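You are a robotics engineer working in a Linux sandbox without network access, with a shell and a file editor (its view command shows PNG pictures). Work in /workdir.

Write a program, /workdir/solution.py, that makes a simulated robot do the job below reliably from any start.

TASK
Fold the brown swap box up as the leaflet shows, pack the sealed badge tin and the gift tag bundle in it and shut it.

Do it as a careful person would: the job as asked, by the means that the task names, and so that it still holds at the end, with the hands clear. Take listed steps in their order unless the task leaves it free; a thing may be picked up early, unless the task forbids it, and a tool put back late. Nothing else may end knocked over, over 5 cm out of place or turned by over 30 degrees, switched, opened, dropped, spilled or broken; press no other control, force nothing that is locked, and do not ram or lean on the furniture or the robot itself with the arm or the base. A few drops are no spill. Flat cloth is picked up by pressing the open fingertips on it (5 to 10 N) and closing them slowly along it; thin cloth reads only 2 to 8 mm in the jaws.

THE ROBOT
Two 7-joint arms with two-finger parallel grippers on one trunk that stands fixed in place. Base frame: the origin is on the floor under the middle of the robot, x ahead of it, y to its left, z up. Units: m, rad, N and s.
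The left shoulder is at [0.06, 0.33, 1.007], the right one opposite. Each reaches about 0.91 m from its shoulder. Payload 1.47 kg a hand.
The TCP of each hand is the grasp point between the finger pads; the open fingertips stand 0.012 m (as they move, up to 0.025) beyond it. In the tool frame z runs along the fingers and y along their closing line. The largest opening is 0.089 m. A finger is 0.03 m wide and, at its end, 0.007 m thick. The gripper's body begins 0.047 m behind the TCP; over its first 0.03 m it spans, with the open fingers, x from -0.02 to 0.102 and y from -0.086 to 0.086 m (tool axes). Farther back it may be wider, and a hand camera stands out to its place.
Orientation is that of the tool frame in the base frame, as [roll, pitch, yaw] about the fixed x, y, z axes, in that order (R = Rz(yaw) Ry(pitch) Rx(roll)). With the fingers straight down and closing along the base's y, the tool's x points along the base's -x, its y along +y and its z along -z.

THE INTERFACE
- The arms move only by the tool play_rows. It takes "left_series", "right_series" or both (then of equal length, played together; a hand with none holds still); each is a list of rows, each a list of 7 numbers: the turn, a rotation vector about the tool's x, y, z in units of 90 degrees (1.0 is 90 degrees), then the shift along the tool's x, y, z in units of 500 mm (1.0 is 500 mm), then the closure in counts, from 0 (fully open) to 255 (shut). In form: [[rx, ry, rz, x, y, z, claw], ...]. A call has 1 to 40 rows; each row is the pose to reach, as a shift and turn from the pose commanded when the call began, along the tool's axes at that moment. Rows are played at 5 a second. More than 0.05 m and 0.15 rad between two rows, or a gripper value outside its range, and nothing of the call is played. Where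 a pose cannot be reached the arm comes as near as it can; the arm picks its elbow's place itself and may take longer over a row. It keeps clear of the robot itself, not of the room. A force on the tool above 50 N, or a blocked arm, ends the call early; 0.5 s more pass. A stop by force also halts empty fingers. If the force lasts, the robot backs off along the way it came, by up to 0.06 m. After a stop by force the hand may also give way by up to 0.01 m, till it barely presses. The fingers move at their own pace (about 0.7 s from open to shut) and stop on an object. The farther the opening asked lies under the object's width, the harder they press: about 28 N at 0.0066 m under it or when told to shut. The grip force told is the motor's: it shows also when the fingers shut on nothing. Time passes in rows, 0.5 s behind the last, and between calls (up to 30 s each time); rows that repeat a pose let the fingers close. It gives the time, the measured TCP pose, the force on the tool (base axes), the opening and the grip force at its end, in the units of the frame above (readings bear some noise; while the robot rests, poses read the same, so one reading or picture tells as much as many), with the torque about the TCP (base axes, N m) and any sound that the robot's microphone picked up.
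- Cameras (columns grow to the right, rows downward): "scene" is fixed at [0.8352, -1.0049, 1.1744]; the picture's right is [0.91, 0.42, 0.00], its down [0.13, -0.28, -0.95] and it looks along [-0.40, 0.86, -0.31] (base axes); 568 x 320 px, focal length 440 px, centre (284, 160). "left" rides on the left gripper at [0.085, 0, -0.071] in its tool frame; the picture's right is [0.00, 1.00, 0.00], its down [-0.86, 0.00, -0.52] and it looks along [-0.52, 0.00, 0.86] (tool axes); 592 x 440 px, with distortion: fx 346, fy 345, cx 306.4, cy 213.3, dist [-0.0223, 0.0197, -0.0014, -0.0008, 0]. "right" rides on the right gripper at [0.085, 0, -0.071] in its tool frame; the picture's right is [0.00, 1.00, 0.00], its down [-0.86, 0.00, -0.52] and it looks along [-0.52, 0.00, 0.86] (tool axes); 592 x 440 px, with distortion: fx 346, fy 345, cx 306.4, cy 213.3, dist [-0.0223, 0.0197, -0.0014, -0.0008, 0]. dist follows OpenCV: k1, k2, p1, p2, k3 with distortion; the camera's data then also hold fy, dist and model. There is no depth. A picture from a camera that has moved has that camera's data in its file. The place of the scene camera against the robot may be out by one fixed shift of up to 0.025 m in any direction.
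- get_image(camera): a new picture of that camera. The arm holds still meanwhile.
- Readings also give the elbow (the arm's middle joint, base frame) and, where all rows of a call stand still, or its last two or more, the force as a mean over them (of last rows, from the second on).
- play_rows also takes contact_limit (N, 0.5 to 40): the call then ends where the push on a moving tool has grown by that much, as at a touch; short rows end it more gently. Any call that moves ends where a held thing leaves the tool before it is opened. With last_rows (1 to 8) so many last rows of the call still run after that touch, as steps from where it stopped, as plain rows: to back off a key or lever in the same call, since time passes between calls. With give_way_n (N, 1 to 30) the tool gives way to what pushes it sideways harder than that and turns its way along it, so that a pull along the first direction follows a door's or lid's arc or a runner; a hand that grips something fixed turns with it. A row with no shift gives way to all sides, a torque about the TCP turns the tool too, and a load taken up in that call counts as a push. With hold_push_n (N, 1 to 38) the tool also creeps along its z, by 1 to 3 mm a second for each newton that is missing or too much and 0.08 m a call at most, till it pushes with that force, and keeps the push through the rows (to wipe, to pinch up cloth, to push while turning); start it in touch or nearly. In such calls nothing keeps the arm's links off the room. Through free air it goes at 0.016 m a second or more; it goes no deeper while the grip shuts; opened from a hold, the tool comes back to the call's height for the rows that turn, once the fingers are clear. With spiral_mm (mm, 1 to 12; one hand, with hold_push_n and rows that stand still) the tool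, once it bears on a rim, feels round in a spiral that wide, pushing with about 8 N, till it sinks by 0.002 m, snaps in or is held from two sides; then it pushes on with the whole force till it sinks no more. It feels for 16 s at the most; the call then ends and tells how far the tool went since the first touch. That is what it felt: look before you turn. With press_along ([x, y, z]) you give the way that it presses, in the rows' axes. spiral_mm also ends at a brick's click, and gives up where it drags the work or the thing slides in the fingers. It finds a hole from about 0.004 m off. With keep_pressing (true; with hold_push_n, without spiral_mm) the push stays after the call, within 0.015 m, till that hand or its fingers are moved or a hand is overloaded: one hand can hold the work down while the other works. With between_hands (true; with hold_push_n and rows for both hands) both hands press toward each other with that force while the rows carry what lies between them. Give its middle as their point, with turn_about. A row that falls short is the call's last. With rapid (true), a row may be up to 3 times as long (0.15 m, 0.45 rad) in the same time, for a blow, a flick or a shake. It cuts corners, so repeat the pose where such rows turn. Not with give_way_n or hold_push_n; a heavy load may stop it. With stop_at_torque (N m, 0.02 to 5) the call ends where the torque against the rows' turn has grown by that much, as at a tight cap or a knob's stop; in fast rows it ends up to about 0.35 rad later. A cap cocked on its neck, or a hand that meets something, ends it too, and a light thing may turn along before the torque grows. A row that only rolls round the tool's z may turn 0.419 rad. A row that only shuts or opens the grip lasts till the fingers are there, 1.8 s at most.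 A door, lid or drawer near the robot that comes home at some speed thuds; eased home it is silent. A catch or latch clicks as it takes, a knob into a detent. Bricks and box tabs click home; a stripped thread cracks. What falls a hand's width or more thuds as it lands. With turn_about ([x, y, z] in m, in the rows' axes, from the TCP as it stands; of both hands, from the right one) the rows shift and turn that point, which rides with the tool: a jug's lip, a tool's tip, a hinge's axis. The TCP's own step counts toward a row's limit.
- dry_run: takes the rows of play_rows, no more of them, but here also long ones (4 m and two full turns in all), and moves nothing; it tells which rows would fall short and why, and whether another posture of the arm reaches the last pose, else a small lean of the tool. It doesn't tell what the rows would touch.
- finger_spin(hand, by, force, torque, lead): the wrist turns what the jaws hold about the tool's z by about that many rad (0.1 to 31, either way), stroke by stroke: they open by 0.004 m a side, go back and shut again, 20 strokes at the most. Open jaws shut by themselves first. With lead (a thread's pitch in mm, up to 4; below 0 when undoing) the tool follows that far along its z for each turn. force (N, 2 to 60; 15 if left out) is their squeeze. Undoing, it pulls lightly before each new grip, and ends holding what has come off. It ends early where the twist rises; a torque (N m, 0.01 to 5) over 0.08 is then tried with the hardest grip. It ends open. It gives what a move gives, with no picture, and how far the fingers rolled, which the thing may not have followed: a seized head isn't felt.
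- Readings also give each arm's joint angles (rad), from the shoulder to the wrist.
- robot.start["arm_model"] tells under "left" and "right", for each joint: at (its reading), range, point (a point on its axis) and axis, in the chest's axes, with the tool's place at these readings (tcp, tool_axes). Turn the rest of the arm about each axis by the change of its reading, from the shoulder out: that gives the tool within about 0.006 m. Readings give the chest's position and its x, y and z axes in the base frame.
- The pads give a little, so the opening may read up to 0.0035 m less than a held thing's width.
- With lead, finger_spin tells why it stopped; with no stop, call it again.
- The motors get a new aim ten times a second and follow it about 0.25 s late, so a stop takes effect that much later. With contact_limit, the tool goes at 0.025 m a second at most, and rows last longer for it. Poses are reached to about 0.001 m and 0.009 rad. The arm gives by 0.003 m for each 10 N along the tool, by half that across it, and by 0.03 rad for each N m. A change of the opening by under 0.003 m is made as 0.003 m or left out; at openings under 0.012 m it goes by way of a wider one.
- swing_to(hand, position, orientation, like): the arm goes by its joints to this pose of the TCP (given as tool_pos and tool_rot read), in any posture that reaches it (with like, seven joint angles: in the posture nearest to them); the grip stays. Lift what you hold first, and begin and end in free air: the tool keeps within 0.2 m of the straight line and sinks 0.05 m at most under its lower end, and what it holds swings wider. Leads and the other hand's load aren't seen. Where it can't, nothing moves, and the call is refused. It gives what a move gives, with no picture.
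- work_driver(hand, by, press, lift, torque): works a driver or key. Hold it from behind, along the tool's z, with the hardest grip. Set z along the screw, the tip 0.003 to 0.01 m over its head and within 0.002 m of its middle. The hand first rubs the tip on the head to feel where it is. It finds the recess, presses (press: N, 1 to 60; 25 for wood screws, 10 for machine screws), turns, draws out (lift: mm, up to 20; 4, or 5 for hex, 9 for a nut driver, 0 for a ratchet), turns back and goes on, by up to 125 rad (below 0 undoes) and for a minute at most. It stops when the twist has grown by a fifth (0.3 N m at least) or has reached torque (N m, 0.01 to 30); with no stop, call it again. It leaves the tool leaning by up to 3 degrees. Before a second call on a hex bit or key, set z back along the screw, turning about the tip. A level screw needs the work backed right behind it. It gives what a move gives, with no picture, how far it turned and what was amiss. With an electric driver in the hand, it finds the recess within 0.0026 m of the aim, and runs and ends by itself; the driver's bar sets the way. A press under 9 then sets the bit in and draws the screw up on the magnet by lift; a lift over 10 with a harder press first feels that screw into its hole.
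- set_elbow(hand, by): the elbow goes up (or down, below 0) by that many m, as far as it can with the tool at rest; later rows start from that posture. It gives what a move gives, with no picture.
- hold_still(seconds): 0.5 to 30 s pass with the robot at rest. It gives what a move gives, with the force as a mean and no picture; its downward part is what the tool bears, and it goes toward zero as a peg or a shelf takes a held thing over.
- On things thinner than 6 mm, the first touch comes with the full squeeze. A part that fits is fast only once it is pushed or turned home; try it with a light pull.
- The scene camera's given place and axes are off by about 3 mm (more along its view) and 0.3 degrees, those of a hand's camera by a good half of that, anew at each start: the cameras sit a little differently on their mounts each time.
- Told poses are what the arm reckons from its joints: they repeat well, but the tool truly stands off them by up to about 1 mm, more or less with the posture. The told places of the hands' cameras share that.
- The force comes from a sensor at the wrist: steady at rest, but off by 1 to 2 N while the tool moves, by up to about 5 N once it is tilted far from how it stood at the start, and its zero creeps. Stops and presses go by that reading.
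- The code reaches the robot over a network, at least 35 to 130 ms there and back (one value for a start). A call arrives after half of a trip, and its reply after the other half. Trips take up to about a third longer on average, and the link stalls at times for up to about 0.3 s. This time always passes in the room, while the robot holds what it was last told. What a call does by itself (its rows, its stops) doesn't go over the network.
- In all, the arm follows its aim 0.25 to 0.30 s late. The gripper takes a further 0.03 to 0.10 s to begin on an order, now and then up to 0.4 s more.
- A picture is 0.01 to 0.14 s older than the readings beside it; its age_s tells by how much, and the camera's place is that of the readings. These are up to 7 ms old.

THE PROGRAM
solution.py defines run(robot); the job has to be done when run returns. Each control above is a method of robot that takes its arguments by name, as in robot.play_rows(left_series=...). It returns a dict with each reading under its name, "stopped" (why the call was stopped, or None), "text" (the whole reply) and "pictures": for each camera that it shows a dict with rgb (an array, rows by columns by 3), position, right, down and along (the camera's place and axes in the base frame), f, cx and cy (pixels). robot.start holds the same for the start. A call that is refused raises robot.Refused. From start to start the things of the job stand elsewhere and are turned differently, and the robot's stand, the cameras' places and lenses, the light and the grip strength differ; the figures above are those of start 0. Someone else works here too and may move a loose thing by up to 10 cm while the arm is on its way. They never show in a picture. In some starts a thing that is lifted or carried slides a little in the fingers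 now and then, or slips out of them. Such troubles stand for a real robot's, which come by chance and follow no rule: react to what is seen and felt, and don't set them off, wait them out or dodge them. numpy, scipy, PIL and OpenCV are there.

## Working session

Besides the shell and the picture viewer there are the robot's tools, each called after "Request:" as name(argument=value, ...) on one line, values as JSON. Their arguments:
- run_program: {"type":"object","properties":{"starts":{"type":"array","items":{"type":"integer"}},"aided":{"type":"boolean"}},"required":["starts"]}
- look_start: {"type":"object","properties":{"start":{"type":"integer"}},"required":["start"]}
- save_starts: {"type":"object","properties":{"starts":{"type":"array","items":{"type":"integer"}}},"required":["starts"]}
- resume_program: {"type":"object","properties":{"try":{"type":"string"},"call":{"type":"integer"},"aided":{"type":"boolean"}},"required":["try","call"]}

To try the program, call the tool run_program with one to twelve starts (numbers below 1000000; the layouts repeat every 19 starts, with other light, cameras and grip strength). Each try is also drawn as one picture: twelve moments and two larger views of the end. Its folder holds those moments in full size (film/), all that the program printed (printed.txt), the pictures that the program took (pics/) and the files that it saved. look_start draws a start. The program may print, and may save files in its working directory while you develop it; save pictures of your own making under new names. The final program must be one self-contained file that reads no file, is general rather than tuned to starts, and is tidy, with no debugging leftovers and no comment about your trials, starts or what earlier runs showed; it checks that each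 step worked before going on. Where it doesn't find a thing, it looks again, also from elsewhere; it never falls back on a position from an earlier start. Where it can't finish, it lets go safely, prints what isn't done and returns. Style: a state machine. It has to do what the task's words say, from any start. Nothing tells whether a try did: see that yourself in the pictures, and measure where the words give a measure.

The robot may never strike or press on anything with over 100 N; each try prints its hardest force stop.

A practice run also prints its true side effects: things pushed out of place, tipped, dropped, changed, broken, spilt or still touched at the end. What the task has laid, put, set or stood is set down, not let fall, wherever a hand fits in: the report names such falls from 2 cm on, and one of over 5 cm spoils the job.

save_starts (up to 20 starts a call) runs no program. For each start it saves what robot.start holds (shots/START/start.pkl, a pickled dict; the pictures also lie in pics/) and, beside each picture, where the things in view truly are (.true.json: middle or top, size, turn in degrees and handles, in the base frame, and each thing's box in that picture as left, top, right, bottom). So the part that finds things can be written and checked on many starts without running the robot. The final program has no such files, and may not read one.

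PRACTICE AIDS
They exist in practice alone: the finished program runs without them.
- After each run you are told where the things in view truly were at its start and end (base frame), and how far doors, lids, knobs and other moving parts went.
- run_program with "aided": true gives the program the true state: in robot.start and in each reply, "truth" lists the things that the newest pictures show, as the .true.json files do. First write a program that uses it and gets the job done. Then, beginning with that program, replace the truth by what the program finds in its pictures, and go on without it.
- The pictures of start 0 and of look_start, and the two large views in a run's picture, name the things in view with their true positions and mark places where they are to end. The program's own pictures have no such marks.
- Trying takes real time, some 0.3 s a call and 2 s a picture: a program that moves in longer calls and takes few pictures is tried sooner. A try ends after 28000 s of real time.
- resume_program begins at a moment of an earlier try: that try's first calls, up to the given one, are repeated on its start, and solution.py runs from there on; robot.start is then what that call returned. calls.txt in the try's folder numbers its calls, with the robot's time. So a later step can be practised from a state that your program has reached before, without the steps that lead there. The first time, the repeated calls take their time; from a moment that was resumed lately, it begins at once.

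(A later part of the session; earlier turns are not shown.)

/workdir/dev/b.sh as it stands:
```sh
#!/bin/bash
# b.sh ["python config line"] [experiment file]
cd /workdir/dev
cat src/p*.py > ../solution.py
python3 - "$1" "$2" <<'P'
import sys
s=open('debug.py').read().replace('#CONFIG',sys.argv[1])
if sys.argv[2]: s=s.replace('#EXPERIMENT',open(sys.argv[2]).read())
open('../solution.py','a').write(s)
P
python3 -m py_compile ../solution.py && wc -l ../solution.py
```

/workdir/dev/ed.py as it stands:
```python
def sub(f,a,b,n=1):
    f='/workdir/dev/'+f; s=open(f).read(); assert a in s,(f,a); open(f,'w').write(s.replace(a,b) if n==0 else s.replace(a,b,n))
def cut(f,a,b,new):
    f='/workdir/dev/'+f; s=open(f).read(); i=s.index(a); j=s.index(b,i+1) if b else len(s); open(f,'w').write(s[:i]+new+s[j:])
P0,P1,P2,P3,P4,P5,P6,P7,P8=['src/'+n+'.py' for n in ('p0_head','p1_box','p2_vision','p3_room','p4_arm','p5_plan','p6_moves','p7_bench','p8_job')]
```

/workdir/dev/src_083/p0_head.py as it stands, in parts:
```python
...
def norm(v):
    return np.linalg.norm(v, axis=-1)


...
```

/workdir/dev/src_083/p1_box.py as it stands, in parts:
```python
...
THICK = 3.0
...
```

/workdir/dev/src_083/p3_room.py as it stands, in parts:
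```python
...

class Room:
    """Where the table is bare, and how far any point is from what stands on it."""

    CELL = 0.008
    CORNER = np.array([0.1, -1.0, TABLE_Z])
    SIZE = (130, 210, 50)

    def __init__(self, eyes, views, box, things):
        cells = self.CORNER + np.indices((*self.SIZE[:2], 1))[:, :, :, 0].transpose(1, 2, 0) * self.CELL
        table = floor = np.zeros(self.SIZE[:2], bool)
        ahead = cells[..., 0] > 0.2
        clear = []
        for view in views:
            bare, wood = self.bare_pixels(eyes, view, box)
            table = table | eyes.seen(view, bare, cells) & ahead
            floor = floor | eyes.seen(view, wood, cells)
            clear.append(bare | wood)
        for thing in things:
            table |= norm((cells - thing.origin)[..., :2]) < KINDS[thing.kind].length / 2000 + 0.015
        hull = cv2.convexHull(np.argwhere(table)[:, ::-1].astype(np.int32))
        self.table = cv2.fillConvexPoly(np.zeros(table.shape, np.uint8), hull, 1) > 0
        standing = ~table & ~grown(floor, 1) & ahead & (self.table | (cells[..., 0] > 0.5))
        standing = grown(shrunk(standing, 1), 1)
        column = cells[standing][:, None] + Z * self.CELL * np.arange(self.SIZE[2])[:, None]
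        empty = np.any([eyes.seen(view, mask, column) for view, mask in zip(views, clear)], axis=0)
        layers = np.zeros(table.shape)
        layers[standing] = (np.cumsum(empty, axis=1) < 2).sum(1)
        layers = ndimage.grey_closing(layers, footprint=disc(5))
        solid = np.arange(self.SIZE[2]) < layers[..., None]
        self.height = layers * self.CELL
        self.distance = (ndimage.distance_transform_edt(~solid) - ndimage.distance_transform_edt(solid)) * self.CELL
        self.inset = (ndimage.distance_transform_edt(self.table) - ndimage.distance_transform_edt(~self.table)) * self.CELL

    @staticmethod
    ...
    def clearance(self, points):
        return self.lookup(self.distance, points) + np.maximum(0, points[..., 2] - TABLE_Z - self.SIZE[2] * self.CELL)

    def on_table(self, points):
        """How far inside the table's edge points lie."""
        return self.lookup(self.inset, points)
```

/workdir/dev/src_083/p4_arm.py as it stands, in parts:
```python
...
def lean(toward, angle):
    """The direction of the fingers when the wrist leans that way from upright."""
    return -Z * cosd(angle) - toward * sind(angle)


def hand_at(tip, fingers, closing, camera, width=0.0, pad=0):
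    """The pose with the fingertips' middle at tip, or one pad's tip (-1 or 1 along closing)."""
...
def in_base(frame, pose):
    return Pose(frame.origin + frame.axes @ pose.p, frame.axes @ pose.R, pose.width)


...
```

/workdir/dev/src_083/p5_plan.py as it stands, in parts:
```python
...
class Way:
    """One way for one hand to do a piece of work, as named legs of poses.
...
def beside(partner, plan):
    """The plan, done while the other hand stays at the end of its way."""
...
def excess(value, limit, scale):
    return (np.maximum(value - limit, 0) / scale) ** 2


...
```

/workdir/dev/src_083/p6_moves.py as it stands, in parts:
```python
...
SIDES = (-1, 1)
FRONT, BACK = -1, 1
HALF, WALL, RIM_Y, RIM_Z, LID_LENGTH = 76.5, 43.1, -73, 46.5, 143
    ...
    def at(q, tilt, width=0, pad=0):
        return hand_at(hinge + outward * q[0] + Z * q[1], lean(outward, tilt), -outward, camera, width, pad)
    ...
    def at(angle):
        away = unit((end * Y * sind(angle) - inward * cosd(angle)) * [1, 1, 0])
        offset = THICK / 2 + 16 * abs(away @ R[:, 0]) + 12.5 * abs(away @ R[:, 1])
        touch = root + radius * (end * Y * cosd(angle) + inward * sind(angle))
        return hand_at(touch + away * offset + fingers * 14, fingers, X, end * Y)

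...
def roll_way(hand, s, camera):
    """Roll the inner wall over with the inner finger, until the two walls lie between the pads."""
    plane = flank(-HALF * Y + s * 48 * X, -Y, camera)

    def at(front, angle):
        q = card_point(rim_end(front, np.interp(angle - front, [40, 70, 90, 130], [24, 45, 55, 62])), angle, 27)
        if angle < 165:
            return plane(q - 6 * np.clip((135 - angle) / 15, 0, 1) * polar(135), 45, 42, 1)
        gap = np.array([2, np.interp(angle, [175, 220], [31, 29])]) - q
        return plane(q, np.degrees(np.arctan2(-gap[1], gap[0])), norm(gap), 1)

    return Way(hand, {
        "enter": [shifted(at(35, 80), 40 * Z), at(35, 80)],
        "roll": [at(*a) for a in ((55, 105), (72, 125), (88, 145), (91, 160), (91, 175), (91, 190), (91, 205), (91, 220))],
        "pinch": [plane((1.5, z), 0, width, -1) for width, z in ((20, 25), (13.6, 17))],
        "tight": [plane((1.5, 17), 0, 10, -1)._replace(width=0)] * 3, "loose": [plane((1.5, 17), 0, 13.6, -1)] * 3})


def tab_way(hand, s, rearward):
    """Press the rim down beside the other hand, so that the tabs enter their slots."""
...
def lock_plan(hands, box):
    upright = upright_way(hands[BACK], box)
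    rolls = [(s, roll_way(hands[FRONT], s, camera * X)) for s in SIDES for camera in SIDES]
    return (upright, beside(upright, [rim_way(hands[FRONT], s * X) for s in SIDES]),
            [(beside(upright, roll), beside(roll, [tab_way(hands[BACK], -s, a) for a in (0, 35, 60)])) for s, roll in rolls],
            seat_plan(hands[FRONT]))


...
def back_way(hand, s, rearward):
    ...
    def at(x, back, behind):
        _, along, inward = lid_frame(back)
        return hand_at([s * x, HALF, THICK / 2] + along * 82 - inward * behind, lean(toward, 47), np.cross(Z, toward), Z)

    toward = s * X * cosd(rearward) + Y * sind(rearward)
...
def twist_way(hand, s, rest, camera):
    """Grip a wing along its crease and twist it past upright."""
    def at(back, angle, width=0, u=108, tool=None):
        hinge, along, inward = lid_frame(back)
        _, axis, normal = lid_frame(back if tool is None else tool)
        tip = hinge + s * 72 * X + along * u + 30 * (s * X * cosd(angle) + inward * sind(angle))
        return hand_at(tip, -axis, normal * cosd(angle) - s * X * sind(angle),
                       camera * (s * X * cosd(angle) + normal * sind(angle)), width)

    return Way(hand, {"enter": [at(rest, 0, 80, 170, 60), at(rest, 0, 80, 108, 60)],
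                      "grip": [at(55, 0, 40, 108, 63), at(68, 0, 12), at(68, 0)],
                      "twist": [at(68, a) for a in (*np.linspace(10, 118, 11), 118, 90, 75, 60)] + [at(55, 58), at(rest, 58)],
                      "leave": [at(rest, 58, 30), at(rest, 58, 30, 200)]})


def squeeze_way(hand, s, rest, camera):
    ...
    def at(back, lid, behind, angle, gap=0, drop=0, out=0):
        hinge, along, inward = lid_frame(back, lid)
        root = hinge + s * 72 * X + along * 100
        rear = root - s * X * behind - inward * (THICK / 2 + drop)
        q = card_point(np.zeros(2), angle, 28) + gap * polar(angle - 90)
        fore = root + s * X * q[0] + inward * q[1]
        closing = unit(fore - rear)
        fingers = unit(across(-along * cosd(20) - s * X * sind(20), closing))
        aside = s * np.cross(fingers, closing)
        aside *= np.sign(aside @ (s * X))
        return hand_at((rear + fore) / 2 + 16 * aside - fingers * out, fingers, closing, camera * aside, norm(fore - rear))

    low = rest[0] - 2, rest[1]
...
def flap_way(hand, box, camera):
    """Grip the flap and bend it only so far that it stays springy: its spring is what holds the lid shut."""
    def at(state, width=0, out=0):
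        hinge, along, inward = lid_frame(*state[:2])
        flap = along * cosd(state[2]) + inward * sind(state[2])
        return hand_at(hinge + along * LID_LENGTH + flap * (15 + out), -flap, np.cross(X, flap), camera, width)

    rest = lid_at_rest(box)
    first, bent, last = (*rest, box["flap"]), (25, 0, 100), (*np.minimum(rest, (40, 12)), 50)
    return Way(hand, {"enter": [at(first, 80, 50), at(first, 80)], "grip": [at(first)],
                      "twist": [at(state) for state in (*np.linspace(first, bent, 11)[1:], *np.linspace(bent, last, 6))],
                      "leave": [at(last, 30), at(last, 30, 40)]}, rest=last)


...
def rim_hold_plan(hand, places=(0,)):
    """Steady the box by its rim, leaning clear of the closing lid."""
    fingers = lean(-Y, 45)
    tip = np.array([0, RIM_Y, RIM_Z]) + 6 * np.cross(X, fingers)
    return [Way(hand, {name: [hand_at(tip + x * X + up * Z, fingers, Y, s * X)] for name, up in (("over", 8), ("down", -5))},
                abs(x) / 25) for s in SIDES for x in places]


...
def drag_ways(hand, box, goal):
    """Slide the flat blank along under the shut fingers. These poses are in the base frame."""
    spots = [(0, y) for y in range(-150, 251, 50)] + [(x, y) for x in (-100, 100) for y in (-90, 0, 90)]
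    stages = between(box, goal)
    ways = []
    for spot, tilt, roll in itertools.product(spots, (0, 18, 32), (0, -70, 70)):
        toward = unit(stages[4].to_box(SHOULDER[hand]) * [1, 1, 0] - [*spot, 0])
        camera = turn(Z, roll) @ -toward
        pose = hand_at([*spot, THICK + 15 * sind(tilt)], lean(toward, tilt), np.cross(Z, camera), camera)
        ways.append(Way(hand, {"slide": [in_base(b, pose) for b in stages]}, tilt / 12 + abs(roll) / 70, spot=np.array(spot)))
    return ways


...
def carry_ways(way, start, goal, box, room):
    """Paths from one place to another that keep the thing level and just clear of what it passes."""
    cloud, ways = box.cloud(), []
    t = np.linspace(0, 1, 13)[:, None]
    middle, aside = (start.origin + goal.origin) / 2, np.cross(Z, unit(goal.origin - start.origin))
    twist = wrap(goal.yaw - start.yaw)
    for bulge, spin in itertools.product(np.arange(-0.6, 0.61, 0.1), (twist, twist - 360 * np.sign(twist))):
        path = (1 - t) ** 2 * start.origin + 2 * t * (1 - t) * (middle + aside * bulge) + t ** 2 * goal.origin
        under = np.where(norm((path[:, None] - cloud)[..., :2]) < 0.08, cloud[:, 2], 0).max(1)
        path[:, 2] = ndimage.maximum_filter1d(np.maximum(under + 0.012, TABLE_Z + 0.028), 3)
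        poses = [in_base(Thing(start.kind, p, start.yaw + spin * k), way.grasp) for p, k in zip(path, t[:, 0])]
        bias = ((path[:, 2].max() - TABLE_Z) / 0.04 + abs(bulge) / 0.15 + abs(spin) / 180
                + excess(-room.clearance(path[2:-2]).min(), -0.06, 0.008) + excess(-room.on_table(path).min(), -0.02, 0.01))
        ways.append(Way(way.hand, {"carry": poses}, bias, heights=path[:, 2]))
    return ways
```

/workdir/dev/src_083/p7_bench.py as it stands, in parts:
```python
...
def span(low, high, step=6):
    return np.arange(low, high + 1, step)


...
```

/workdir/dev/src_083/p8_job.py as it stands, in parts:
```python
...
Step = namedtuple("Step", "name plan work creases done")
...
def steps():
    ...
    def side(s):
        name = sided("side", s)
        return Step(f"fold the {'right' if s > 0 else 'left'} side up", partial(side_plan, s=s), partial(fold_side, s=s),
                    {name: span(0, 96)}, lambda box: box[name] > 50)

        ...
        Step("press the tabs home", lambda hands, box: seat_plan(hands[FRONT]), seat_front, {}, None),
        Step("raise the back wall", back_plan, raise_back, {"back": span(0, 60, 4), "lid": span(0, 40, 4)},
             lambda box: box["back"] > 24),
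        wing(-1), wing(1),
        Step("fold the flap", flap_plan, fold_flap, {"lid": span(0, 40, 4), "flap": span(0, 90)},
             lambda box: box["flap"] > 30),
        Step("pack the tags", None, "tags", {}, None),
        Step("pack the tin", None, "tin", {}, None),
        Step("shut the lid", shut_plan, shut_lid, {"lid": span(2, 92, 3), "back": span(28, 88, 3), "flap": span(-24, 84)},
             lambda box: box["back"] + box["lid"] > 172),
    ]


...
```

```bash
cd /workdir/dev; python3 - <<'P'
exec(open('ed.py').read())
sub(P3,'''        self.distance = (ndimage.distance_transform_edt(~solid) - ndimage.distance_transform_edt(solid)) * self.CELL
        self.inset = (ndimage.distance_transform_edt(self.table) - ndimage.distance_transform_edt(~self.table)) * self.CELL
''','''        self.distance = depth_inside(~solid) * self.CELL
        self.inset = depth_inside(self.table) * self.CELL
''')
sub(P3,'''class Room:''','''def depth_inside(mask):
    """How many cells inside a mask each cell lies; below zero outside it."""
    return ndimage.distance_transform_edt(mask) - ndimage.distance_transform_edt(~mask)


class Room:''')
sub(P3,'''        self.height = layers * self.CELL
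''','')
sub(P6,'''((55, 105), (72, 125), (88, 145), (91, 160), (91, 175), (91, 190), (91, 205), (91, 220))],''',
'''((55, 105), (72, 125), (88, 145))] + [at(91, a) for a in range(160, 221, 15)],''')
sub(P6,'''            [(beside(upright, roll), beside(roll, [tab_way(hands[BACK], -s, a) for a in (0, 35, 60)])) for s, roll in rolls],
''','''            [(beside(upright, roll), beside(roll, [tab_way(hands[BACK], -s, a) for a in (0, 35, 60)]))
             for s, roll in rolls],
''')
sub(P6,'''        return hand_at([s * x, HALF, THICK / 2] + along * 82 - inward * behind, lean(toward, 47), np.cross(Z, toward), Z)
''','''        tip = [s * x, HALF, THICK / 2] + along * 82 - inward * behind
        return hand_at(tip, lean(toward, 47), np.cross(Z, toward), Z)
''')
sub(P6,'''118, 90, 75, 60)] + [at(55, 58), at(rest, 58)],''','''118, 90, 75, 60)]
                      + [at(55, 58), at(rest, 58)],''')
sub(P6,'''        return hand_at((rear + fore) / 2 + 16 * aside - fingers * out, fingers, closing, camera * aside, norm(fore - rear))
''','''        tip = (rear + fore) / 2 + 16 * aside - fingers * out
        return hand_at(tip, fingers, closing, camera * aside, norm(fore - rear))
''')
sub(P6,'''                      "twist": [at(state) for state in (*np.linspace(first, bent, 11)[1:], *np.linspace(bent, last, 6))],
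''','''                      "twist": [at(s) for s in (*np.linspace(first, bent, 11)[1:], *np.linspace(bent, last, 6))],
''')
sub(P6,'''    return [Way(hand, {name: [hand_at(tip + x * X + up * Z, fingers, Y, s * X)] for name, up in (("over", 8), ("down", -5))},
                abs(x) / 25) for s in SIDES for x in places]''','''    return [Way(hand, {name: [hand_at(tip + x * X + up * Z, fingers, Y, s * X)]
                       for name, up in (("over", 8), ("down", -5))}, abs(x) / 25) for s in SIDES for x in places]''')
sub(P6,'''        ways.append(Way(hand, {"slide": [in_base(b, pose) for b in stages]}, tilt / 12 + abs(roll) / 70, spot=np.array(spot)))
''','''        bias = tilt / 12 + abs(roll) / 70
        ways.append(Way(hand, {"slide": [in_base(b, pose) for b in stages]}, bias, spot=np.array(spot)))
''')
sub(P6,'''                + excess(-room.clearance(path[2:-2]).min(), -0.06, 0.008) + excess(-room.on_table(path).min(), -0.02, 0.01))
''','''                + excess(-room.clearance(path[2:-2]).min(), -0.06, 0.008)
                + excess(-room.on_table(path).min(), -0.02, 0.01))
''')
sub(P8,'''side up", partial(side_plan, s=s), partial(fold_side, s=s),
                    {name: span(0, 96)}''','''side up", partial(side_plan, s=s),
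                    partial(fold_side, s=s), {name: span(0, 96)}''')
sub(P8,'''        Step("shut the lid", shut_plan, shut_lid, {"lid": span(2, 92, 3), "back": span(28, 88, 3), "flap": span(-24, 84)},
''','''        Step("shut the lid", shut_plan, shut_lid,
             {"lid": span(2, 92, 3), "back": span(28, 88, 3), "flap": span(-24, 84)},
''')
P
grep -n "room.height\|\.height\b" src/*.py *.py | head; awk 'length>120{print FILENAME": "FNR": "length}' src/*.py; ./b.sh ""; python3 mock.py 078_start14 2>&1 | tail -3
```

```text
off.py:37:    h=room.height; c=cv2.applyColorMap(np.clip(h/0.4*255,0,255).astype(np.uint8),cv2.COLORMAP_JET)[...,::-1]; im[h>0]=c[h>0]
show.py:12:        m=m.resize((int(m.width*scale),int(m.height*scale)),Image.LANCZOS)
show.py:14:    w=max(m.width for m in ims);h=max(m.height for m in ims); cols=min(cols,len(ims))
2390 ../solution.py
[506] == finish 
The box is folded, packed and shut.
cpu 43.67297887802124
```

Request:
run_program(starts=[37,38,39,42,44,47,54,55], aided=true)

```text
start 37: the program ran to its end; ended at 730 s after 355 calls; force stops 0; side effects: none; picture: runs/084_start37/film.png
truly, at the start (base frame, m): brown swap box middle [0.536, 0.009, 0.736], turned -31.0 degrees; sealed badge tin middle [0.719, -0.08, 0.743], turned -81.0 degrees; brown swap box inside top [0.537, 0.01, 0.738], turned -31.0 degrees; gift tag bundle middle [0.432, 0.191, 0.743], turned 62.0 degrees; brown swap box left lid wing middle [0.558, 0.221, 0.736], turned to 0.0 degrees (shut 90.0, open 0.0); brown swap box left back ear middle [0.501, 0.142, 0.736], turned to 0.0 degrees (shut 90.0, open 0.0); brown swap box inner wall middle [0.46, -0.118, 0.736], turned to 0.0 degrees (shut 90.0, open 0.0); brown swap box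 wall top middle [0.473, -0.097, 0.736], turned to 0.0 degrees (shut 90.0, open 0.0); brown swap box lid middle [0.633, 0.173, 0.736], turned to 0.0 degrees (shut 90.0, open 0.0); brown swap box front wall middle [0.486, -0.076, 0.736], turned to -0.0 degrees (shut 90.0, open 0.0); brown swap box left side middle [0.451, 0.059, 0.736], turned to 0.0 degrees (shut 90.0, open 0.0); brown swap box back wall middle [0.586, 0.093, 0.736], turned to -0.0 degrees (shut 90.0, open 0.0); brown swap box lid flap middle [0.678, 0.249, 0.736], turned to 0.0 degrees (shut 90.0, open 0.0); brown swap box left front ear middle [0.4, -0.028, 0.736], turned to -0.0 degrees (shut 90.0, open 0.0); brown swap box right front ear middle [0.569, -0.128, 0.736], turned to -0.0 degrees (shut 90.0, open 0.0); tape measure case middle [0.319, 0.007, 0.771], turned -30.0 degrees
truly, at the end (base frame, m): brown swap box middle [0.55, -0.04, 0.737], turned -27.0 degrees; sealed badge tin middle [0.719, -0.08, 0.743], turned -81.0 degrees; brown swap box inside top [0.551, -0.039, 0.738], turned -27.0 degrees
truly, parts that move: brown swap box left lid wing turns from 90 (shut) to 0 (open) degrees: 0 at the start, 0 to 0.1 on the way, 0.1 at the end; brown swap box left back ear turns from 90 (shut) to 0 (open) degrees: 0 at the start, -12.4 to 87.7 on the way, 76.8 at the end; brown swap box inner wall turns from 90 (shut) to 0 (open) degrees: 0 at the start, 0 to 64.9 on the way, 27.1 at the end; brown swap box wall top turns from 90 (shut) to 0 (open) degrees: 0 at the start, 0 to 14.5 on the way, 0.4 at the end; brown swap box lid turns from 90 (shut) to 0 (open) degrees: 0 at the start, -0.2 to 0 on the way, -0 at the end; brown swap box front wall turns from 90 (shut) to 0 (open) degrees: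 -0 at the start, -0.1 to 52.7 on the way, 39.9 at the end; brown swap box left side turns from 90 (shut) to 0 (open) degrees: 0 at the start, 0 to 141.1 on the way, 71.6 at the end; brown swap box back wall turns from 90 (shut) to 0 (open) degrees: -0 at the start, -0 to 0.2 on the way, 0 at the end
Trying to roll the inner wall in: the fingers slipped off the back ears
Trying to roll the inner wall in: the fingers slipped off the back ears
Trying to roll the inner wall in: the fingers slipped off the back ears
Trying to roll the inner wall in: the fingers slipped off the back ears
Trying to roll the inner wall in: the fingers slipped off the back ears
Trying to roll the inner wall in: the fingers slipped off the back ears
Trying to roll the inner wall in: the fingers slipped off the back ears
Trying to roll the inner wall in: the fingers slipped off the back ears
Not done: roll the inner wall in; press the tabs home; raise the back wall; fold the left wing; fold the right

start 38: the program ran to its end; ended at 1153 s after 582 calls; force stops 0; side effects: none; picture: runs/084_start38/film.png
truly, at the start (base frame, m): brown swap box middle [0.55, -0.074, 0.736], turned -10.0 degrees; sealed badge tin middle [0.772, -0.238, 0.743], turned 100.0 degrees; brown swap box inside top [0.55, -0.073, 0.738], turned -10.0 degrees; gift tag bundle middle [0.59, 0.212, 0.746], turned 131.0 degrees; brown swap box left lid wing middle [0.496, 0.132, 0.737], turned to 0.0 degrees (shut 90.0, open 0.0); brown swap box left back ear middle [0.47, 0.039, 0.736], turned to 0.0 degrees (shut 90.0, open 0.0); brown swap box lid middle [0.582, 0.114, 0.737], turned to 0.0 degrees (shut 90.0, open 0.0); brown swap box back wall middle [0.566, 0.022, 0.736], turned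 to 0.0 degrees (shut 90.0, open 0.0); brown swap box lid flap middle [0.598, 0.201, 0.736], turned to -0.0 degrees (shut 90.0, open 0.0); brown swap box left side middle [0.453, -0.058, 0.736], turned to 0.0 degrees (shut 90.0, open 0.0); tape measure case middle [0.354, -0.099, 0.771], turned -30.0 degrees; brown swap box right lid wing middle [0.67, 0.102, 0.737], turned to 0.0 degrees (shut 90.0, open 0.0); brown swap box right back ear middle [0.663, 0.005, 0.736], turned to 0.0 degrees (shut 90.0, open 0.0); brown swap box left front ear middle [0.436, -0.156, 0.736], turned to 0.0 degrees (shut 90.0, open 0.0); brown swap box right side middle [0.646, -0.091, 0.736], turned to -0.0 degrees (shut 90.0, open 0.0); brown swap box front wall middle [0.533, -0.171, 0.736], turned to 0.0 degrees (shut 90.0, open 0.0)
truly, at the end (base frame, m): brown swap box middle [0.578, -0.094, 0.736], turned 21.0 degrees; brown swap box inside top [0.577, -0.093, 0.738], turned 21.0 degrees
truly, parts that move: brown swap box left lid wing turns from 90 (shut) to 0 (open) degrees: 0 at the start, -0.1 to 163.8 on the way, 89.8 at the end; brown swap box left back ear turns from 90 (shut) to 0 (open) degrees: 0 at the start, -14.1 to 93.5 on the way, 89.4 at the end; brown swap box lid turns from 90 (shut) to 0 (open) degrees: 0 at the start, -0.5 to 93.3 on the way, 93.3 at the end; brown swap box back wall turns from 90 (shut) to 0 (open) degrees: 0 at the start, -1.4 to 90.6 on the way, 88.4 at the end; brown swap box lid flap turns from 90 (shut) to 0 (open) degrees: -0 at the start, -1.3 to 102.2 on the way, 86.5 at the end; brown swap box left side turns from 90 (shut) to 0 (open) degrees: 0 at the start, 0 to 141.9 on the way, 89.3 at the end; brown swap box right lid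 wing turns from 90 (shut) to 0 (open) degrees: 0 at the start, 0 to 172 on the way, 92.2 at the end; brown swap box right back ear turns from 90 (shut) to 0 (open) degrees: 0 at the start, -6.7 to 96.1 on the way, 89.4 at the end
The try to roll the inner wall in did not hold.
The box is folded, packed and shut.

start 39: the program ran to its end; ended at 1220 s after 611 calls; force stops 1, the hardest at 50 N; side effects: none; picture: runs/084_start39/film.png
truly, at the start (base frame, m): brown swap box middle [0.546, 0.045, 0.737], turned -35.0 degrees; sealed badge tin middle [0.757, -0.054, 0.743], turned 149.0 degrees; brown swap box inside top [0.547, 0.047, 0.738], turned -35.0 degrees; gift tag bundle middle [0.573, 0.302, 0.746], turned -123.0 degrees; brown swap box inner wall middle [0.461, -0.076, 0.737], turned to 0.0 degrees (shut 90.0, open 0.0); brown swap box wall top middle [0.475, -0.056, 0.737], turned to 0.0 degrees (shut 90.0, open 0.0); brown swap box left back ear middle [0.521, 0.181, 0.737], turned to 0.0 degrees (shut 90.0, open 0.0); brown swap box front wall middle [0.489, -0.035, 0.737], turned to -0.0 degrees (shut 90.0, open 0.0); brown swap box left lid wing middle [0.585, 0.255, 0.736], turned to -0.0 degrees (shut 90.0, open 0.0); brown swap box right front ear middle [0.568, -0.093, 0.736], turned to 0.0 degrees (shut 90.0, open 0.0); tape measure case middle [0.319, 0.007, 0.771], turned -30.0 degrees; brown swap box left front ear middle [0.408, 0.019, 0.737], turned to -0.0 degrees (shut 90.0, open 0.0); brown swap box left side middle [0.465, 0.101, 0.737], turned to -0.0 degrees (shut 90.0, open 0.0); brown swap box lid middle [0.655, 0.202, 0.737], turned to -0.0 degrees (shut 90.0, open 0.0); brown swap box back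 wall middle [0.602, 0.126, 0.737], turned to 0.0 degrees (shut 90.0, open 0.0); brown swap box right side middle [0.626, -0.011, 0.736], turned to 0.0 degrees (shut 90.0, open 0.0)
truly, at the end (base frame, m): brown swap box inside top [0.559, -0.065, 0.738], turned 21.0 degrees
truly, parts that move: brown swap box inner wall turns from 90 (shut) to 0 (open) degrees: 0 at the start, 0 to 113.6 on the way, 91 at the end; brown swap box wall top turns from 90 (shut) to 0 (open) degrees: 0 at the start, -0.2 to 88.7 on the way, 88 at the end; brown swap box left back ear turns from 90 (shut) to 0 (open) degrees: 0 at the start, -14.5 to 91.8 on the way, 89.4 at the end; brown swap box front wall turns from 90 (shut) to 0 (open) degrees: -0 at the start, -0.1 to 90.8 on the way, 89.3 at the end; brown swap box left lid wing turns from 90 (shut) to 0 (open) degrees: -0 at the start, -0.1 to 162.1 on the way, 87.5 at the end; brown swap box right front ear turns from 90 (shut) to 0 (open) degrees: 0 at the start, -8 to 91 on the way, 89.5 at the end; brown swap box left front ear turns from 90 (shut) to 0 (open) degrees: -0 at the start, -14.6 to 91 on the way, 89.5 at the end; brown swap box left side turns from 90 (shut) to 0 (open) degrees: -0 at the start, -0 to 142.1 on the way, 89.4 at the end
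Trying to roll the inner wall in: stopped in row 3 (left hand): the force on the tool passed its limit at 50 N
The box is folded, packed and shut.

start 42: the program ran to its end; ended at 1323 s after 652 calls; force stops 1, the hardest at 50 N; side effects: none; picture: runs/084_start42/film.png
truly, at the start (base frame, m): brown swap box middle [0.5, -0.249, 0.737], turned 116.0 degrees; sealed badge tin middle [0.474, -0.531, 0.743], turned 149.0 degrees; brown swap box inside top [0.499, -0.25, 0.738], turned 116.0 degrees; gift tag bundle middle [0.523, -0.057, 0.743], turned 17.0 degrees; brown swap box right side middle [0.457, -0.161, 0.737], turned to -0.0 degrees (shut 90.0, open 0.0); brown swap box right front ear middle [0.547, -0.117, 0.737], turned to -0.0 degrees (shut 90.0, open 0.0); tape measure case middle [0.28, -0.121, 0.771], turned -75.0 degrees; brown swap box lid flap middle [0.249, -0.373, 0.737], turned to 0.1 degrees (shut 90.0, open 0.0); brown swap box left lid wing middle [0.365, -0.414, 0.737], turned to 0.0 degrees (shut 90.0, open 0.0); brown swap box right back ear middle [0.369, -0.204, 0.737], turned to 0.0 degrees (shut 90.0, open 0.0); brown swap box lid middle [0.328, -0.334, 0.737], turned to 0.0 degrees (shut 90.0, open 0.0); brown swap box front wall middle [0.588, -0.206, 0.737], turned to -0.2 degrees (shut 90.0, open 0.0); brown swap box wall top middle [0.611, -0.195, 0.737], turned to -0.0 degrees (shut 90.0, open 0.0); brown swap box inner wall middle [0.633, -0.184, 0.737], turned to 0.0 degrees (shut 90.0, open 0.0); brown swap box left back ear middle [0.456, -0.38, 0.737], turned to 0.0 degrees (shut 90.0, open 0.0); brown swap box back wall middle [0.412, -0.293, 0.737], turned to 0.0 degrees (shut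 90.0, open 0.0)
truly, at the end (base frame, m): brown swap box inside top [0.548, -0.114, 0.738], turned 168.0 degrees; felt pen middle [0.544, -0.616, 0.86], turned -90.0 degrees; felt pen middle [0.535, -0.668, 0.86], turned -90.0 degrees; felt pen middle [0.596, -0.626, 0.86], turned -90.0 degrees; black caddy cup middle [0.565, -0.647, 0.827], turned -90.0 degrees; felt pen middle [0.587, -0.677, 0.86], turned -90.0 degrees; black caddy cup middle [0.537, -0.753, 0.827], turned -90.0 degrees; felt pen middle [0.651, -0.645, 0.86], turned -90.0 degrees; felt pen middle [0.641, -0.697, 0.86], turned -90.0 degrees; turning tool caddy basket middle [0.604, -0.714, 0.804], turned to -0.0 degrees (shut 0.0, open 360.0)
truly, parts that move: brown swap box right side turns from 90 (shut) to 0 (open) degrees: -0 at the start, -0 to 142.6 on the way, 89.4 at the end; brown swap box right front ear turns from 90 (shut) to 0 (open) degrees: -0 at the start, -15.4 to 90.9 on the way, 89.5 at the end; brown swap box lid flap turns from 90 (shut) to 0 (open) degrees: 0.1 at the start, -1.2 to 106 on the way, 86 at the end; brown swap box left lid wing turns from 90 (shut) to 0 (open) degrees: 0 at the start, 0 to 172 on the way, 95 at the end; brown swap box right back ear turns from 90 (shut) to 0 (open) degrees: 0 at the start, -15.4 to 94.8 on the way, 89.4 at the end; brown swap box lid turns from 90 (shut) to 0 (open) degrees: 0 at the start, -0.4 to 93.9 on the way, 93.9 at the end; brown swap box front wall turns from 90 (shut) to 0 (open) degrees: -0.2 at the start, -0.2 to 90.8 on the way, 89.3 at the end; brown swap box wall top turns from 90 (shut) to 0 (open) degrees: -0 at the start, -0 to 86.1 on the way, 84.5 at the end
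Trying to fold the left side up: stopped in row 1 (right hand): the force on the tool passed its limit at 50 N
The box is folded, packed and shut.

start 44: the program ran to its end; ended at 1215 s after 613 calls; force stops 0; side effects: none; picture: runs/084_start44/film.png
truly, at the start (base frame, m): brown swap box middle [0.553, -0.165, 0.737], turned -148.0 degrees; sealed badge tin middle [0.821, -0.133, 0.743], turned -95.0 degrees; brown swap box inside top [0.554, -0.166, 0.738], turned -148.0 degrees; gift tag bundle middle [0.563, 0.135, 0.743], turned 98.0 degrees; brown swap box right side middle [0.47, -0.216, 0.737], turned to -0.0 degrees (shut 90.0, open 0.0); brown swap box right back ear middle [0.521, -0.299, 0.737], turned to 0.0 degrees (shut 90.0, open 0.0); brown swap box right front ear middle [0.417, -0.131, 0.737], turned to -0.0 degrees (shut 90.0, open 0.0); tape measure case middle [0.354, -0.099, 0.771], turned -30.0 degrees; brown swap box back wall middle [0.605, -0.248, 0.737], turned to 0.0 degrees (shut 90.0, open 0.0); brown swap box front wall middle [0.501, -0.081, 0.737], turned to -0.2 degrees (shut 90.0, open 0.0); brown swap box wall top middle [0.488, -0.06, 0.737], turned to -0.0 degrees (shut 90.0, open 0.0); brown swap box right lid wing middle [0.581, -0.376, 0.737], turned to 0.0 degrees (shut 90.0, open 0.0); brown swap box inner wall middle [0.475, -0.039, 0.737], turned to 0.0 degrees (shut 90.0, open 0.0); brown swap box lid middle [0.654, -0.327, 0.737], turned to 0.0 degrees (shut 90.0, open 0.0); brown swap box left side middle [0.637, -0.113, 0.737], turned to -0.0 degrees (shut 90.0, open 0.0); brown swap box left back ear middle [0.688, -0.196, 0.737], turned to 0.0 degrees (shut 90.0, open 0.0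)
truly, at the end (base frame, m): brown swap box inside top [0.607, -0.099, 0.738], turned 167.0 degrees
truly, parts that move: brown swap box right side turns from 90 (shut) to 0 (open) degrees: -0 at the start, -0 to 140.6 on the way, 89.3 at the end; brown swap box right back ear turns from 90 (shut) to 0 (open) degrees: 0 at the start, -11.2 to 101.9 on the way, 89.3 at the end; brown swap box right front ear turns from 90 (shut) to 0 (open) degrees: -0 at the start, -11.2 to 90.9 on the way, 89.5 at the end; brown swap box back wall turns from 90 (shut) to 0 (open) degrees: 0 at the start, -1.3 to 90.6 on the way, 87.2 at the end; brown swap box front wall turns from 90 (shut) to 0 (open) degrees: -0.2 at the start, -0.2 to 90.7 on the way, 89.3 at the end; brown swap box wall top turns from 90 (shut) to 0 (open) degrees: -0 at the start, -0.5 to 86.6 on the way, 84.9 at the end; brown swap box right lid wing turns from 90 (shut) to 0 (open) degrees: 0 at the start, -0.1 to 162.4 on the way, 89.3 at the end; brown swap box inner wall turns from 90 (shut) to 0 (open) degrees: 0 at the start, 0 to 130.4 on the way, 94.1 at the end
Trying to raise the front wall: the finger slid off the card's edge
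The box is folded, packed and shut.

start 47: the program ran to its end; ended at 321 s after 154 calls; force stops 0; side effects: none; picture: runs/084_start47/film.png
truly, at the start (base frame, m): brown swap box middle [0.412, -0.348, 0.736], turned -119.0 degrees; sealed badge tin middle [0.675, -0.509, 0.746], turned 61.0 degrees; brown swap box inside top [0.413, -0.349, 0.738], turned -119.0 degrees; gift tag bundle middle [0.469, -0.156, 0.743], turned -70.0 degrees; felt pen middle [0.544, -0.616, 0.86], turned -90.0 degrees; brown swap box right side middle [0.364, -0.434, 0.736], turned to 0.0 degrees (shut 90.0, open 0.0); felt pen middle [0.535, -0.668, 0.86], turned -90.0 degrees; tape measure case middle [0.28, -0.121, 0.771], turned -75.0 degrees; brown swap box right back ear middle [0.45, -0.481, 0.736], turned to 0.0 degrees (shut 90.0, open 0.0); brown swap box right front ear middle [0.276, -0.386, 0.737], turned to 0.0 degrees (shut 90.0, open 0.0); felt pen middle [0.596, -0.626, 0.86], turned -90.0 degrees; brown swap box left front ear middle [0.371, -0.214, 0.736], turned to -0.0 degrees (shut 90.0, open 0.0); black caddy cup middle [0.565, -0.647, 0.827], turned -90.0 degrees; felt pen middle [0.587, -0.677, 0.86], turned -90.0 degrees; brown swap box left side middle [0.459, -0.262, 0.736], turned to 0.0 degrees (shut 90.0, open 0.0); brown swap box back wall middle [0.498, -0.395, 0.736], turned to -0.0 degrees (shut 90.0, open 0.0)
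truly, at the end (base frame, m): brown swap box middle [0.433, -0.302, 0.737], turned -123.0 degrees; sealed badge tin middle [0.392, -0.572, 0.743], turned 64.0 degrees; brown swap box inside top [0.435, -0.303, 0.738], turned -123.0 degrees; gift tag bundle middle [0.287, -0.551, 0.743], turned -60.0 degrees; felt pen middle [0.544, -0.616, 0.86], turned -90.0 degrees; felt pen middle [0.535, -0.668, 0.86], turned -90.0 degrees; brown swap box right side middle [0.38, -0.384, 0.737], turned to 0.0 degrees (shut 90.0, open 0.0); felt pen middle [0.596, -0.626, 0.86], turned -90.0 degrees; black caddy cup middle [0.565, -0.647, 0.827], turned -90.0 degrees; felt pen middle [0.587, -0.677, 0.86], turned -90.0 degrees; brown swap box right back ear middle [0.463, -0.437, 0.737], turned to 0.0 degrees (shut 90.0, open 0.0); brown swap box right front ear middle [0.296, -0.33, 0.737], turned to 0.0 degrees (shut 90.0, open 0.0); black caddy cup middle [0.537, -0.753, 0.827], turned -90.0 degrees; brown swap box right lid wing middle [0.549, -0.48, 0.737], turned to 0.0 degrees (shut 90.0, open 0.0); felt pen middle [0.651, -0.645, 0.86], turned -90.0 degrees; felt pen middle [0.641, -0.697, 0.86], turned -90.0 degrees
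truly, parts that move: brown swap box right side turns from 90 (shut) to 0 (open) degrees: 0 at the start, 0 to 0 on the way, 0 at the end; brown swap box right back ear turns from 90 (shut) to 0 (open) degrees: 0 at the start, 0 to 0 on the way, 0 at the end; brown swap box right front ear turns from 90 (shut) to 0 (open) degrees: 0 at the start, 0 to 0 on the way, 0 at the end; brown swap box left front ear turns from 90 (shut) to 0 (open) degrees: -0 at the start, -0 to -0 on the way, 0 at the end; brown swap box left side turns from 90 (shut) to 0 (open) degrees: 0 at the start, 0 to 0 on the way, 0 at the end; brown swap box back wall turns from 90 (shut) to 0 (open) degrees: -0 at the start, -0 to -0 on the way, -0 at the end; brown swap box right lid wing turns from 90 (shut) to 0 (open) degrees: -0 at the start, -0 to -0 on the way, 0 at the end; brown swap box front wall turns from 90 (shut) to 0 (open) degrees: -0 at the start, -0 to -0 on the way, 0 at the end
Trying to fold the left side up: the box is not where it was
Trying to fold the left side up: the box is not where it was
Trying to fold the left side up: the box is not where it was
Trying to fold the left side up: the box is not where it was
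Trying to fold the left side up: the box is not where it was
Trying to fold the left side up: the box is not where it was
Trying to fold the left side up: the box is not where it was
Trying to fold the left side up: the box is not where it was
Not done: fold the left side up; fold the right side up; fold the front ears in; fold the back ears in; raise

start 54: the program ran to its end; ended at 1628 s after 786 calls; force stops 1, the hardest at 50 N; side effects: none; picture: runs/084_start54/film.png
truly, at the start (base frame, m): brown swap box middle [0.438, -0.283, 0.737], turned -169.0 degrees; sealed badge tin middle [0.686, -0.62, 0.743], turned 162.0 degrees; brown swap box inside top [0.438, -0.285, 0.738], turned -169.0 degrees; gift tag bundle middle [0.619, -0.182, 0.743], turned -92.0 degrees; brown swap box right lid wing middle [0.388, -0.491, 0.737], turned to 0.0 degrees (shut 90.0, open 0.0); brown swap box right back ear middle [0.36, -0.398, 0.737], turned to 0.0 degrees (shut 90.0, open 0.0); brown swap box lid middle [0.474, -0.471, 0.737], turned to 0.0 degrees (shut 90.0, open 0.0); brown swap box back wall middle [0.456, -0.38, 0.737], turned to 0.0 degrees (shut 90.0, open 0.0); brown swap box right side middle [0.341, -0.302, 0.737], turned to -0.0 degrees (shut 90.0, open 0.0); brown swap box lid flap middle [0.49, -0.558, 0.737], turned to 0.1 degrees (shut 90.0, open 0.0); brown swap box inner wall middle [0.41, -0.138, 0.737], turned to 0.0 degrees (shut 90.0, open 0.0); tape measure case middle [0.28, -0.221, 0.771], turned -75.0 degrees; brown swap box wall top middle [0.415, -0.163, 0.737], turned to -0.0 degrees (shut 90.0, open 0.0); felt pen middle [0.544, -0.716, 0.86], turned -90.0 degrees; brown swap box left lid wing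 middle [0.561, -0.457, 0.737], turned to 0.0 degrees (shut 90.0, open 0.0); brown swap box front wall middle [0.419, -0.187, 0.737], turned to -0.2 degrees (shut 90.0, open 0.0)
truly, at the end (base frame, m): brown swap box middle [0.544, -0.199, 0.736], turned 166.0 degrees; brown swap box inside top [0.543, -0.201, 0.738], turned 166.0 degrees; felt pen middle [0.544, -0.716, 0.86], turned -90.0 degrees; felt pen middle [0.535, -0.768, 0.86], turned -90.0 degrees; felt pen middle [0.596, -0.726, 0.86], turned -90.0 degrees; black caddy cup middle [0.565, -0.747, 0.827], turned -90.0 degrees; felt pen middle [0.587, -0.777, 0.86], turned -90.0 degrees; tape measure case middle [0.28, -0.221, 0.771], turned -75.0 degrees
truly, parts that move: brown swap box right lid wing turns from 90 (shut) to 0 (open) degrees: 0 at the start, -0.1 to 164 on the way, 90.1 at the end; brown swap box right back ear turns from 90 (shut) to 0 (open) degrees: 0 at the start, -13.3 to 95.5 on the way, 89.4 at the end; brown swap box lid turns from 90 (shut) to 0 (open) degrees: 0 at the start, -0.6 to 93.7 on the way, 93.7 at the end; brown swap box back wall turns from 90 (shut) to 0 (open) degrees: 0 at the start, -1.5 to 90.6 on the way, 88.2 at the end; brown swap box right side turns from 90 (shut) to 0 (open) degrees: -0 at the start, -0 to 141.6 on the way, 89.3 at the end; brown swap box lid flap turns from 90 (shut) to 0 (open) degrees: 0.1 at the start, -1.2 to 96.8 on the way, 86 at the end; brown swap box inner wall turns from 90 (shut) to 0 (open) degrees: 0 at the start, 0 to 136.2 on the way, 94.7 at the end; brown swap box wall top turns from 90 (shut) to 0 (open) degrees: -0 at the start, -1.5 to 86.1 on the way, 84.3 at the end
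Trying to fold the front ears in: the fingers missed the tags
Trying to raise the front wall: the finger slid off the card's edge
Trying to roll the inner wall in: stopped in row 3 (right hand): the force on the tool passed its limit at 50 
The box is folded, packed and shut.

start 55: the program ran to its end; ended at 1290 s after 649 calls; force stops 0; side effects: none; picture: runs/084_start55/film.png
truly, at the start (base frame, m): brown swap box middle [0.581, 0.003, 0.736], turned -32.0 degrees; sealed badge tin middle [0.861, 0.02, 0.743], turned -51.0 degrees; brown swap box inside top [0.582, 0.004, 0.738], turned -32.0 degrees; gift tag bundle middle [0.425, 0.154, 0.743], turned -167.0 degrees; brown swap box right front ear middle [0.61, -0.134, 0.736], turned to -0.0 degrees (shut 90.0, open 0.0); brown swap box inner wall middle [0.502, -0.122, 0.736], turned to 0.0 degrees (shut 90.0, open 0.0); brown swap box wall top middle [0.515, -0.101, 0.736], turned to 0.0 degrees (shut 90.0, open 0.0); brown swap box front wall middle [0.528, -0.08, 0.736], turned to -0.0 degrees (shut 90.0, open 0.0); brown swap box right side middle [0.664, -0.05, 0.736], turned to 0.0 degrees (shut 90.0, open 0.0); brown swap box left front ear middle [0.444, -0.029, 0.736], turned to -0.0 degrees (shut 90.0, open 0.0); tape measure case middle [0.319, 0.077, 0.771], turned -30.0 degrees; felt pen middle [0.856, -0.086, 0.86], turned -45.0 degrees; brown swap box left back ear middle [0.551, 0.138, 0.736], turned to 0.0 degrees (shut 90.0, open 0.0); brown swap box left side middle [0.498, 0.056, 0.736], turned to 0.0 degrees (shut 90.0, open 0.0); felt pen middle [0.886, -0.129, 0.86], turned -44.0 degrees; brown swap box left lid wing middle [0.61, 0.214, 0.736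], turned to 0.0 degrees (shut 90.0, open 0.0)
truly, at the end (base frame, m): brown swap box inside top [0.468, 0.133, 0.738], turned 14.0 degrees
truly, parts that move: brown swap box right front ear turns from 90 (shut) to 0 (open) degrees: -0 at the start, -8.7 to 90.9 on the way, 89.5 at the end; brown swap box inner wall turns from 90 (shut) to 0 (open) degrees: 0 at the start, 0 to 128.5 on the way, 93.8 at the end; brown swap box wall top turns from 90 (shut) to 0 (open) degrees: 0 at the start, 0 to 87 on the way, 85.2 at the end; brown swap box front wall turns from 90 (shut) to 0 (open) degrees: -0 at the start, -0.1 to 90.7 on the way, 89.3 at the end; brown swap box right side turns from 90 (shut) to 0 (open) degrees: 0 at the start, 0 to 139.3 on the way, 89.2 at the end; brown swap box left front ear turns from 90 (shut) to 0 (open) degrees: -0 at the start, -15.2 to 90.9 on the way, 89.5 at the end; brown swap box left back ear turns from 90 (shut) to 0 (open) degrees: 0 at the start, -15.1 to 94 on the way, 89.4 at the end; brown swap box left side turns from 90 (shut) to 0 (open) degrees: 0 at the start, 0 to 142.4 on the way, 89.2 at the end
Trying to pack the tags: stopped in row 8 (right hand): the held thing left the tool; the commanded pose is no
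The box is folded, packed and shut.
```

```bash
cd /workdir; grep -n "" runs/084_start37/log.txt | sed -n '/== raise the front/,$p' | head -50 | cut -c1-170; echo; cat runs/084_start47/log.txt | head -40 | cut -c1-170
```

```text
40:[202] == raise the front wall  t=419 tags err(-2,6) tilt 0 tin err(-1,4) tilt 0
41:[208]     l down [-1, 1, 0] off(-2,4,1)
42:[211]   see r32 m=0.99 err(-0.5,0.9,0.0)
43:[223]     edge IW=29 off(-3,-3,0)
44:[227]   see r33 m=1.00 err(-1.0,0.6,-0.3)
45:[232]     r grip [1, -2, 1] FW=8 WT=7 IW=48
46:[233]     pinch 2.7 
47:[234]     r swing [-1, 0, -1] FW=53 WT=0 IW=27 off(-1,1,0)
48:[235]     r leave [0, 0, 0] FW=42 off(-2,1,0)
49:[246]   see l34+r35 m=0.92 err(-1.5,2.9,0.3) FW 36/41 IW 30/27
50:[246] == roll the inner wall in  t=502 tags err(-2,6) tilt 0
51:[251]     l down [-1, 1, 4] S-=86 S+=81 BE-=87 BE+=85 off(-3,3,1)
52:[252]     press 10 dz -7.2 Fz 6 S-=92 S+=91 FE-=88 FE+=87 off(-3,3,1)
53:Trying to roll the inner wall in: the fingers slipped off the back ears
54:[252] == recover off(-3,3,1)
55:[260]   see l37+r38 m=0.84 err(-1.5,2.9,0.3)
56:[260] == roll the inner wall in  t=530 tags err(-2,6) tilt 0 tin err(-2,6) tilt 0
57:[265]     l down [0, 0, 3] S-=84 S+=81 FE-=82 FE+=82 off(-2,3,0)
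58:[266]     press 10 dz -7.3 Fz 7 S-=92 S+=91 FE-=88 FE+=87 off(-2,3,0)
59:Trying to roll the inner wall in: the fingers slipped off the back ears
60:[266] == recover off(-2,3,0)
61:[274]   see l40+r41 m=0.88 err(-1.5,3.2,0.3)
62:[274] == roll the inner wall in  t=558 tags err(-2,6) tilt 0 tin err(-1,4) tilt 0
63:[279]     l down [-1, 1, 3] S-=85 S+=82 FE-=82 FE+=82 off(-2,4,0)
64:[280]     press 10 dz -8.3 Fz 5 S-=90 S+=90 FE-=86 FE+=87 off(-2,4,0)
65:Trying to roll the inner wall in: the fingers slipped off the back ears
66:[280] == recover off(-2,4,0)
67:[288]   see l43+r44 m=0.83 err(-1.3,3.0,0.1)
68:[288] == roll the inner wall in  t=588 tags err(-2,7) tilt 0 tin err(-2,4) tilt 0
69:[293]     l down [0, 1, 3] S-=84 S+=81 FE-=82 FE+=82 BE-=83 off(-3,4,1)
70:[294]     press 10 dz -8.1 Fz 6 S-=92 S+=92 FE-=88 FE+=88 off(-3,4,1)
71:Trying to roll the inner wall in: the fingers slipped off the back ears
72:[294] == recover off(-3,4,1)
73:[302]   see l46+r47 m=0.91 err(-1.3,3.7,0.6)
74:[302] == roll the inner wall in  t=617 tags err(-2,6) tilt 0
75:[307]     l down [-1, 1, 3] S-=87 S+=83 FE-=82 FE+=82 BE-=86 off(-3,4,1)
76:[308]     press 10 dz -7.9 Fz 5 S-=92 S+=92 FE-=88 FE+=88 off(-3,4,1)
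77:Trying to roll the inner wall in: the fingers slipped off the back ears
78:[308] == recover off(-3,4,1)
79:[316]   see l49+r50 m=0.92 err(-1.5,2.9,0.3)
80:[316] == roll the inner wall in  t=647 tags err(-2,6) tilt 0 tin err(-1,4) tilt 0
81:[321]     l down [0, 1, 3] S-=86 S+=83 FE-=82 FE+=82 off(-2,3,0)
82:[322]     press 10 dz -7.1 Fz 6 S-=92 S+=92 FE-=88 FE+=88 off(-2,3,0)
83:Trying to roll the inner wall in: the fingers slipped off the back ears
84:[322] == recover off(-2,3,0)
85:[331]   see l52+r53 m=0.89 err(-1.3,3.2,0.4)
86:[331] == roll the inner wall in  t=678 tags err(-2,6) tilt 0
87:[336]     l down [0, 1, 4] S-=83 S+=80 FE-=82 FE+=82 off(-3,5,1)
88:[337]     press 10 dz -8.6 Fz 6 S-=92 S+=92 FE-=88 FE+=88 BE-=84 off(-3,5,1)
89:Trying to roll the inner wall in: the fingers slipped off the back ears

[14] survey m=0.99 (0.411,-0.348,241) [ 0.2 -0.7]
[14]   transfer tags right tilt 0 cost 5.3 [ 0.468 -0.156] 290 -> [ 0.285 -0.55 ] 300 (0s)
[18]     sight ([-0.0, 1.0], 0, 1)
[23]     sight ([-1.0, 2.0], 0, 1)
[28]     done
[35]   see r9+l10 m=0.97 err(0.5,-0.7,0.2)
[35]   transfer tin right tilt 0 cost 7.0 [ 0.676 -0.508] 357 -> [ 0.385 -0.575] 0 (0s)
[40]     sight ([-3.0, -4.0], 0, 2)
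[45]     sight ([-5.0, 1.0], 0, 6)
[50]     done tin err(-7,-3) tilt 0
[57]   see r13+l14 m=0.97 err(0.4,-0.8,0.2)
[57]   drag (0.411,-0.348,241) -> (0.435,-0.290,236)
[78]   see l15+r16 m=0.97 err(0.4,-1.0,0.3)
[78] == fold the left side up  t=163
[82]    agreement 0.09
Trying to fold the left side up: the box is not where it was
[82] == recover 
[88]   see l18+r19 m=0.98 err(0.3,-1.0,0.3) S- -0/0
[88] == fold the left side up  t=183
[92]    agreement 0.08
Trying to fold the left side up: the box is not where it was
[92] == recover 
[98]   see l21+r22 m=0.98 err(0.2,-1.1,0.3) S- -0/0
[98] == fold the left side up  t=204
[102]    agreement 0.09
Trying to fold the left side up: the box is not where it was
[102] == recover 
[108]   see l24+r25 m=0.99 err(0.2,-1.0,0.3) S- -0/0
[108] == fold the left side up  t=223
[112]    agreement 0.11
Trying to fold the left side up: the box is not where it was
[112] == recover 
[118]   see l27+r28 m=0.99 err(0.1,-1.0,0.4) S- -1/0
[118] == fold the left side up  t=245
[122]    agreement 0.12
Trying to fold the left side up: the box is not where it was
[122] == recover 
[128]   see l30+r31 m=0.98 err(0.1,-1.0,0.3) S- -1/0
[128] == fold the left side up  t=266
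[132]    agreement 0.11
```

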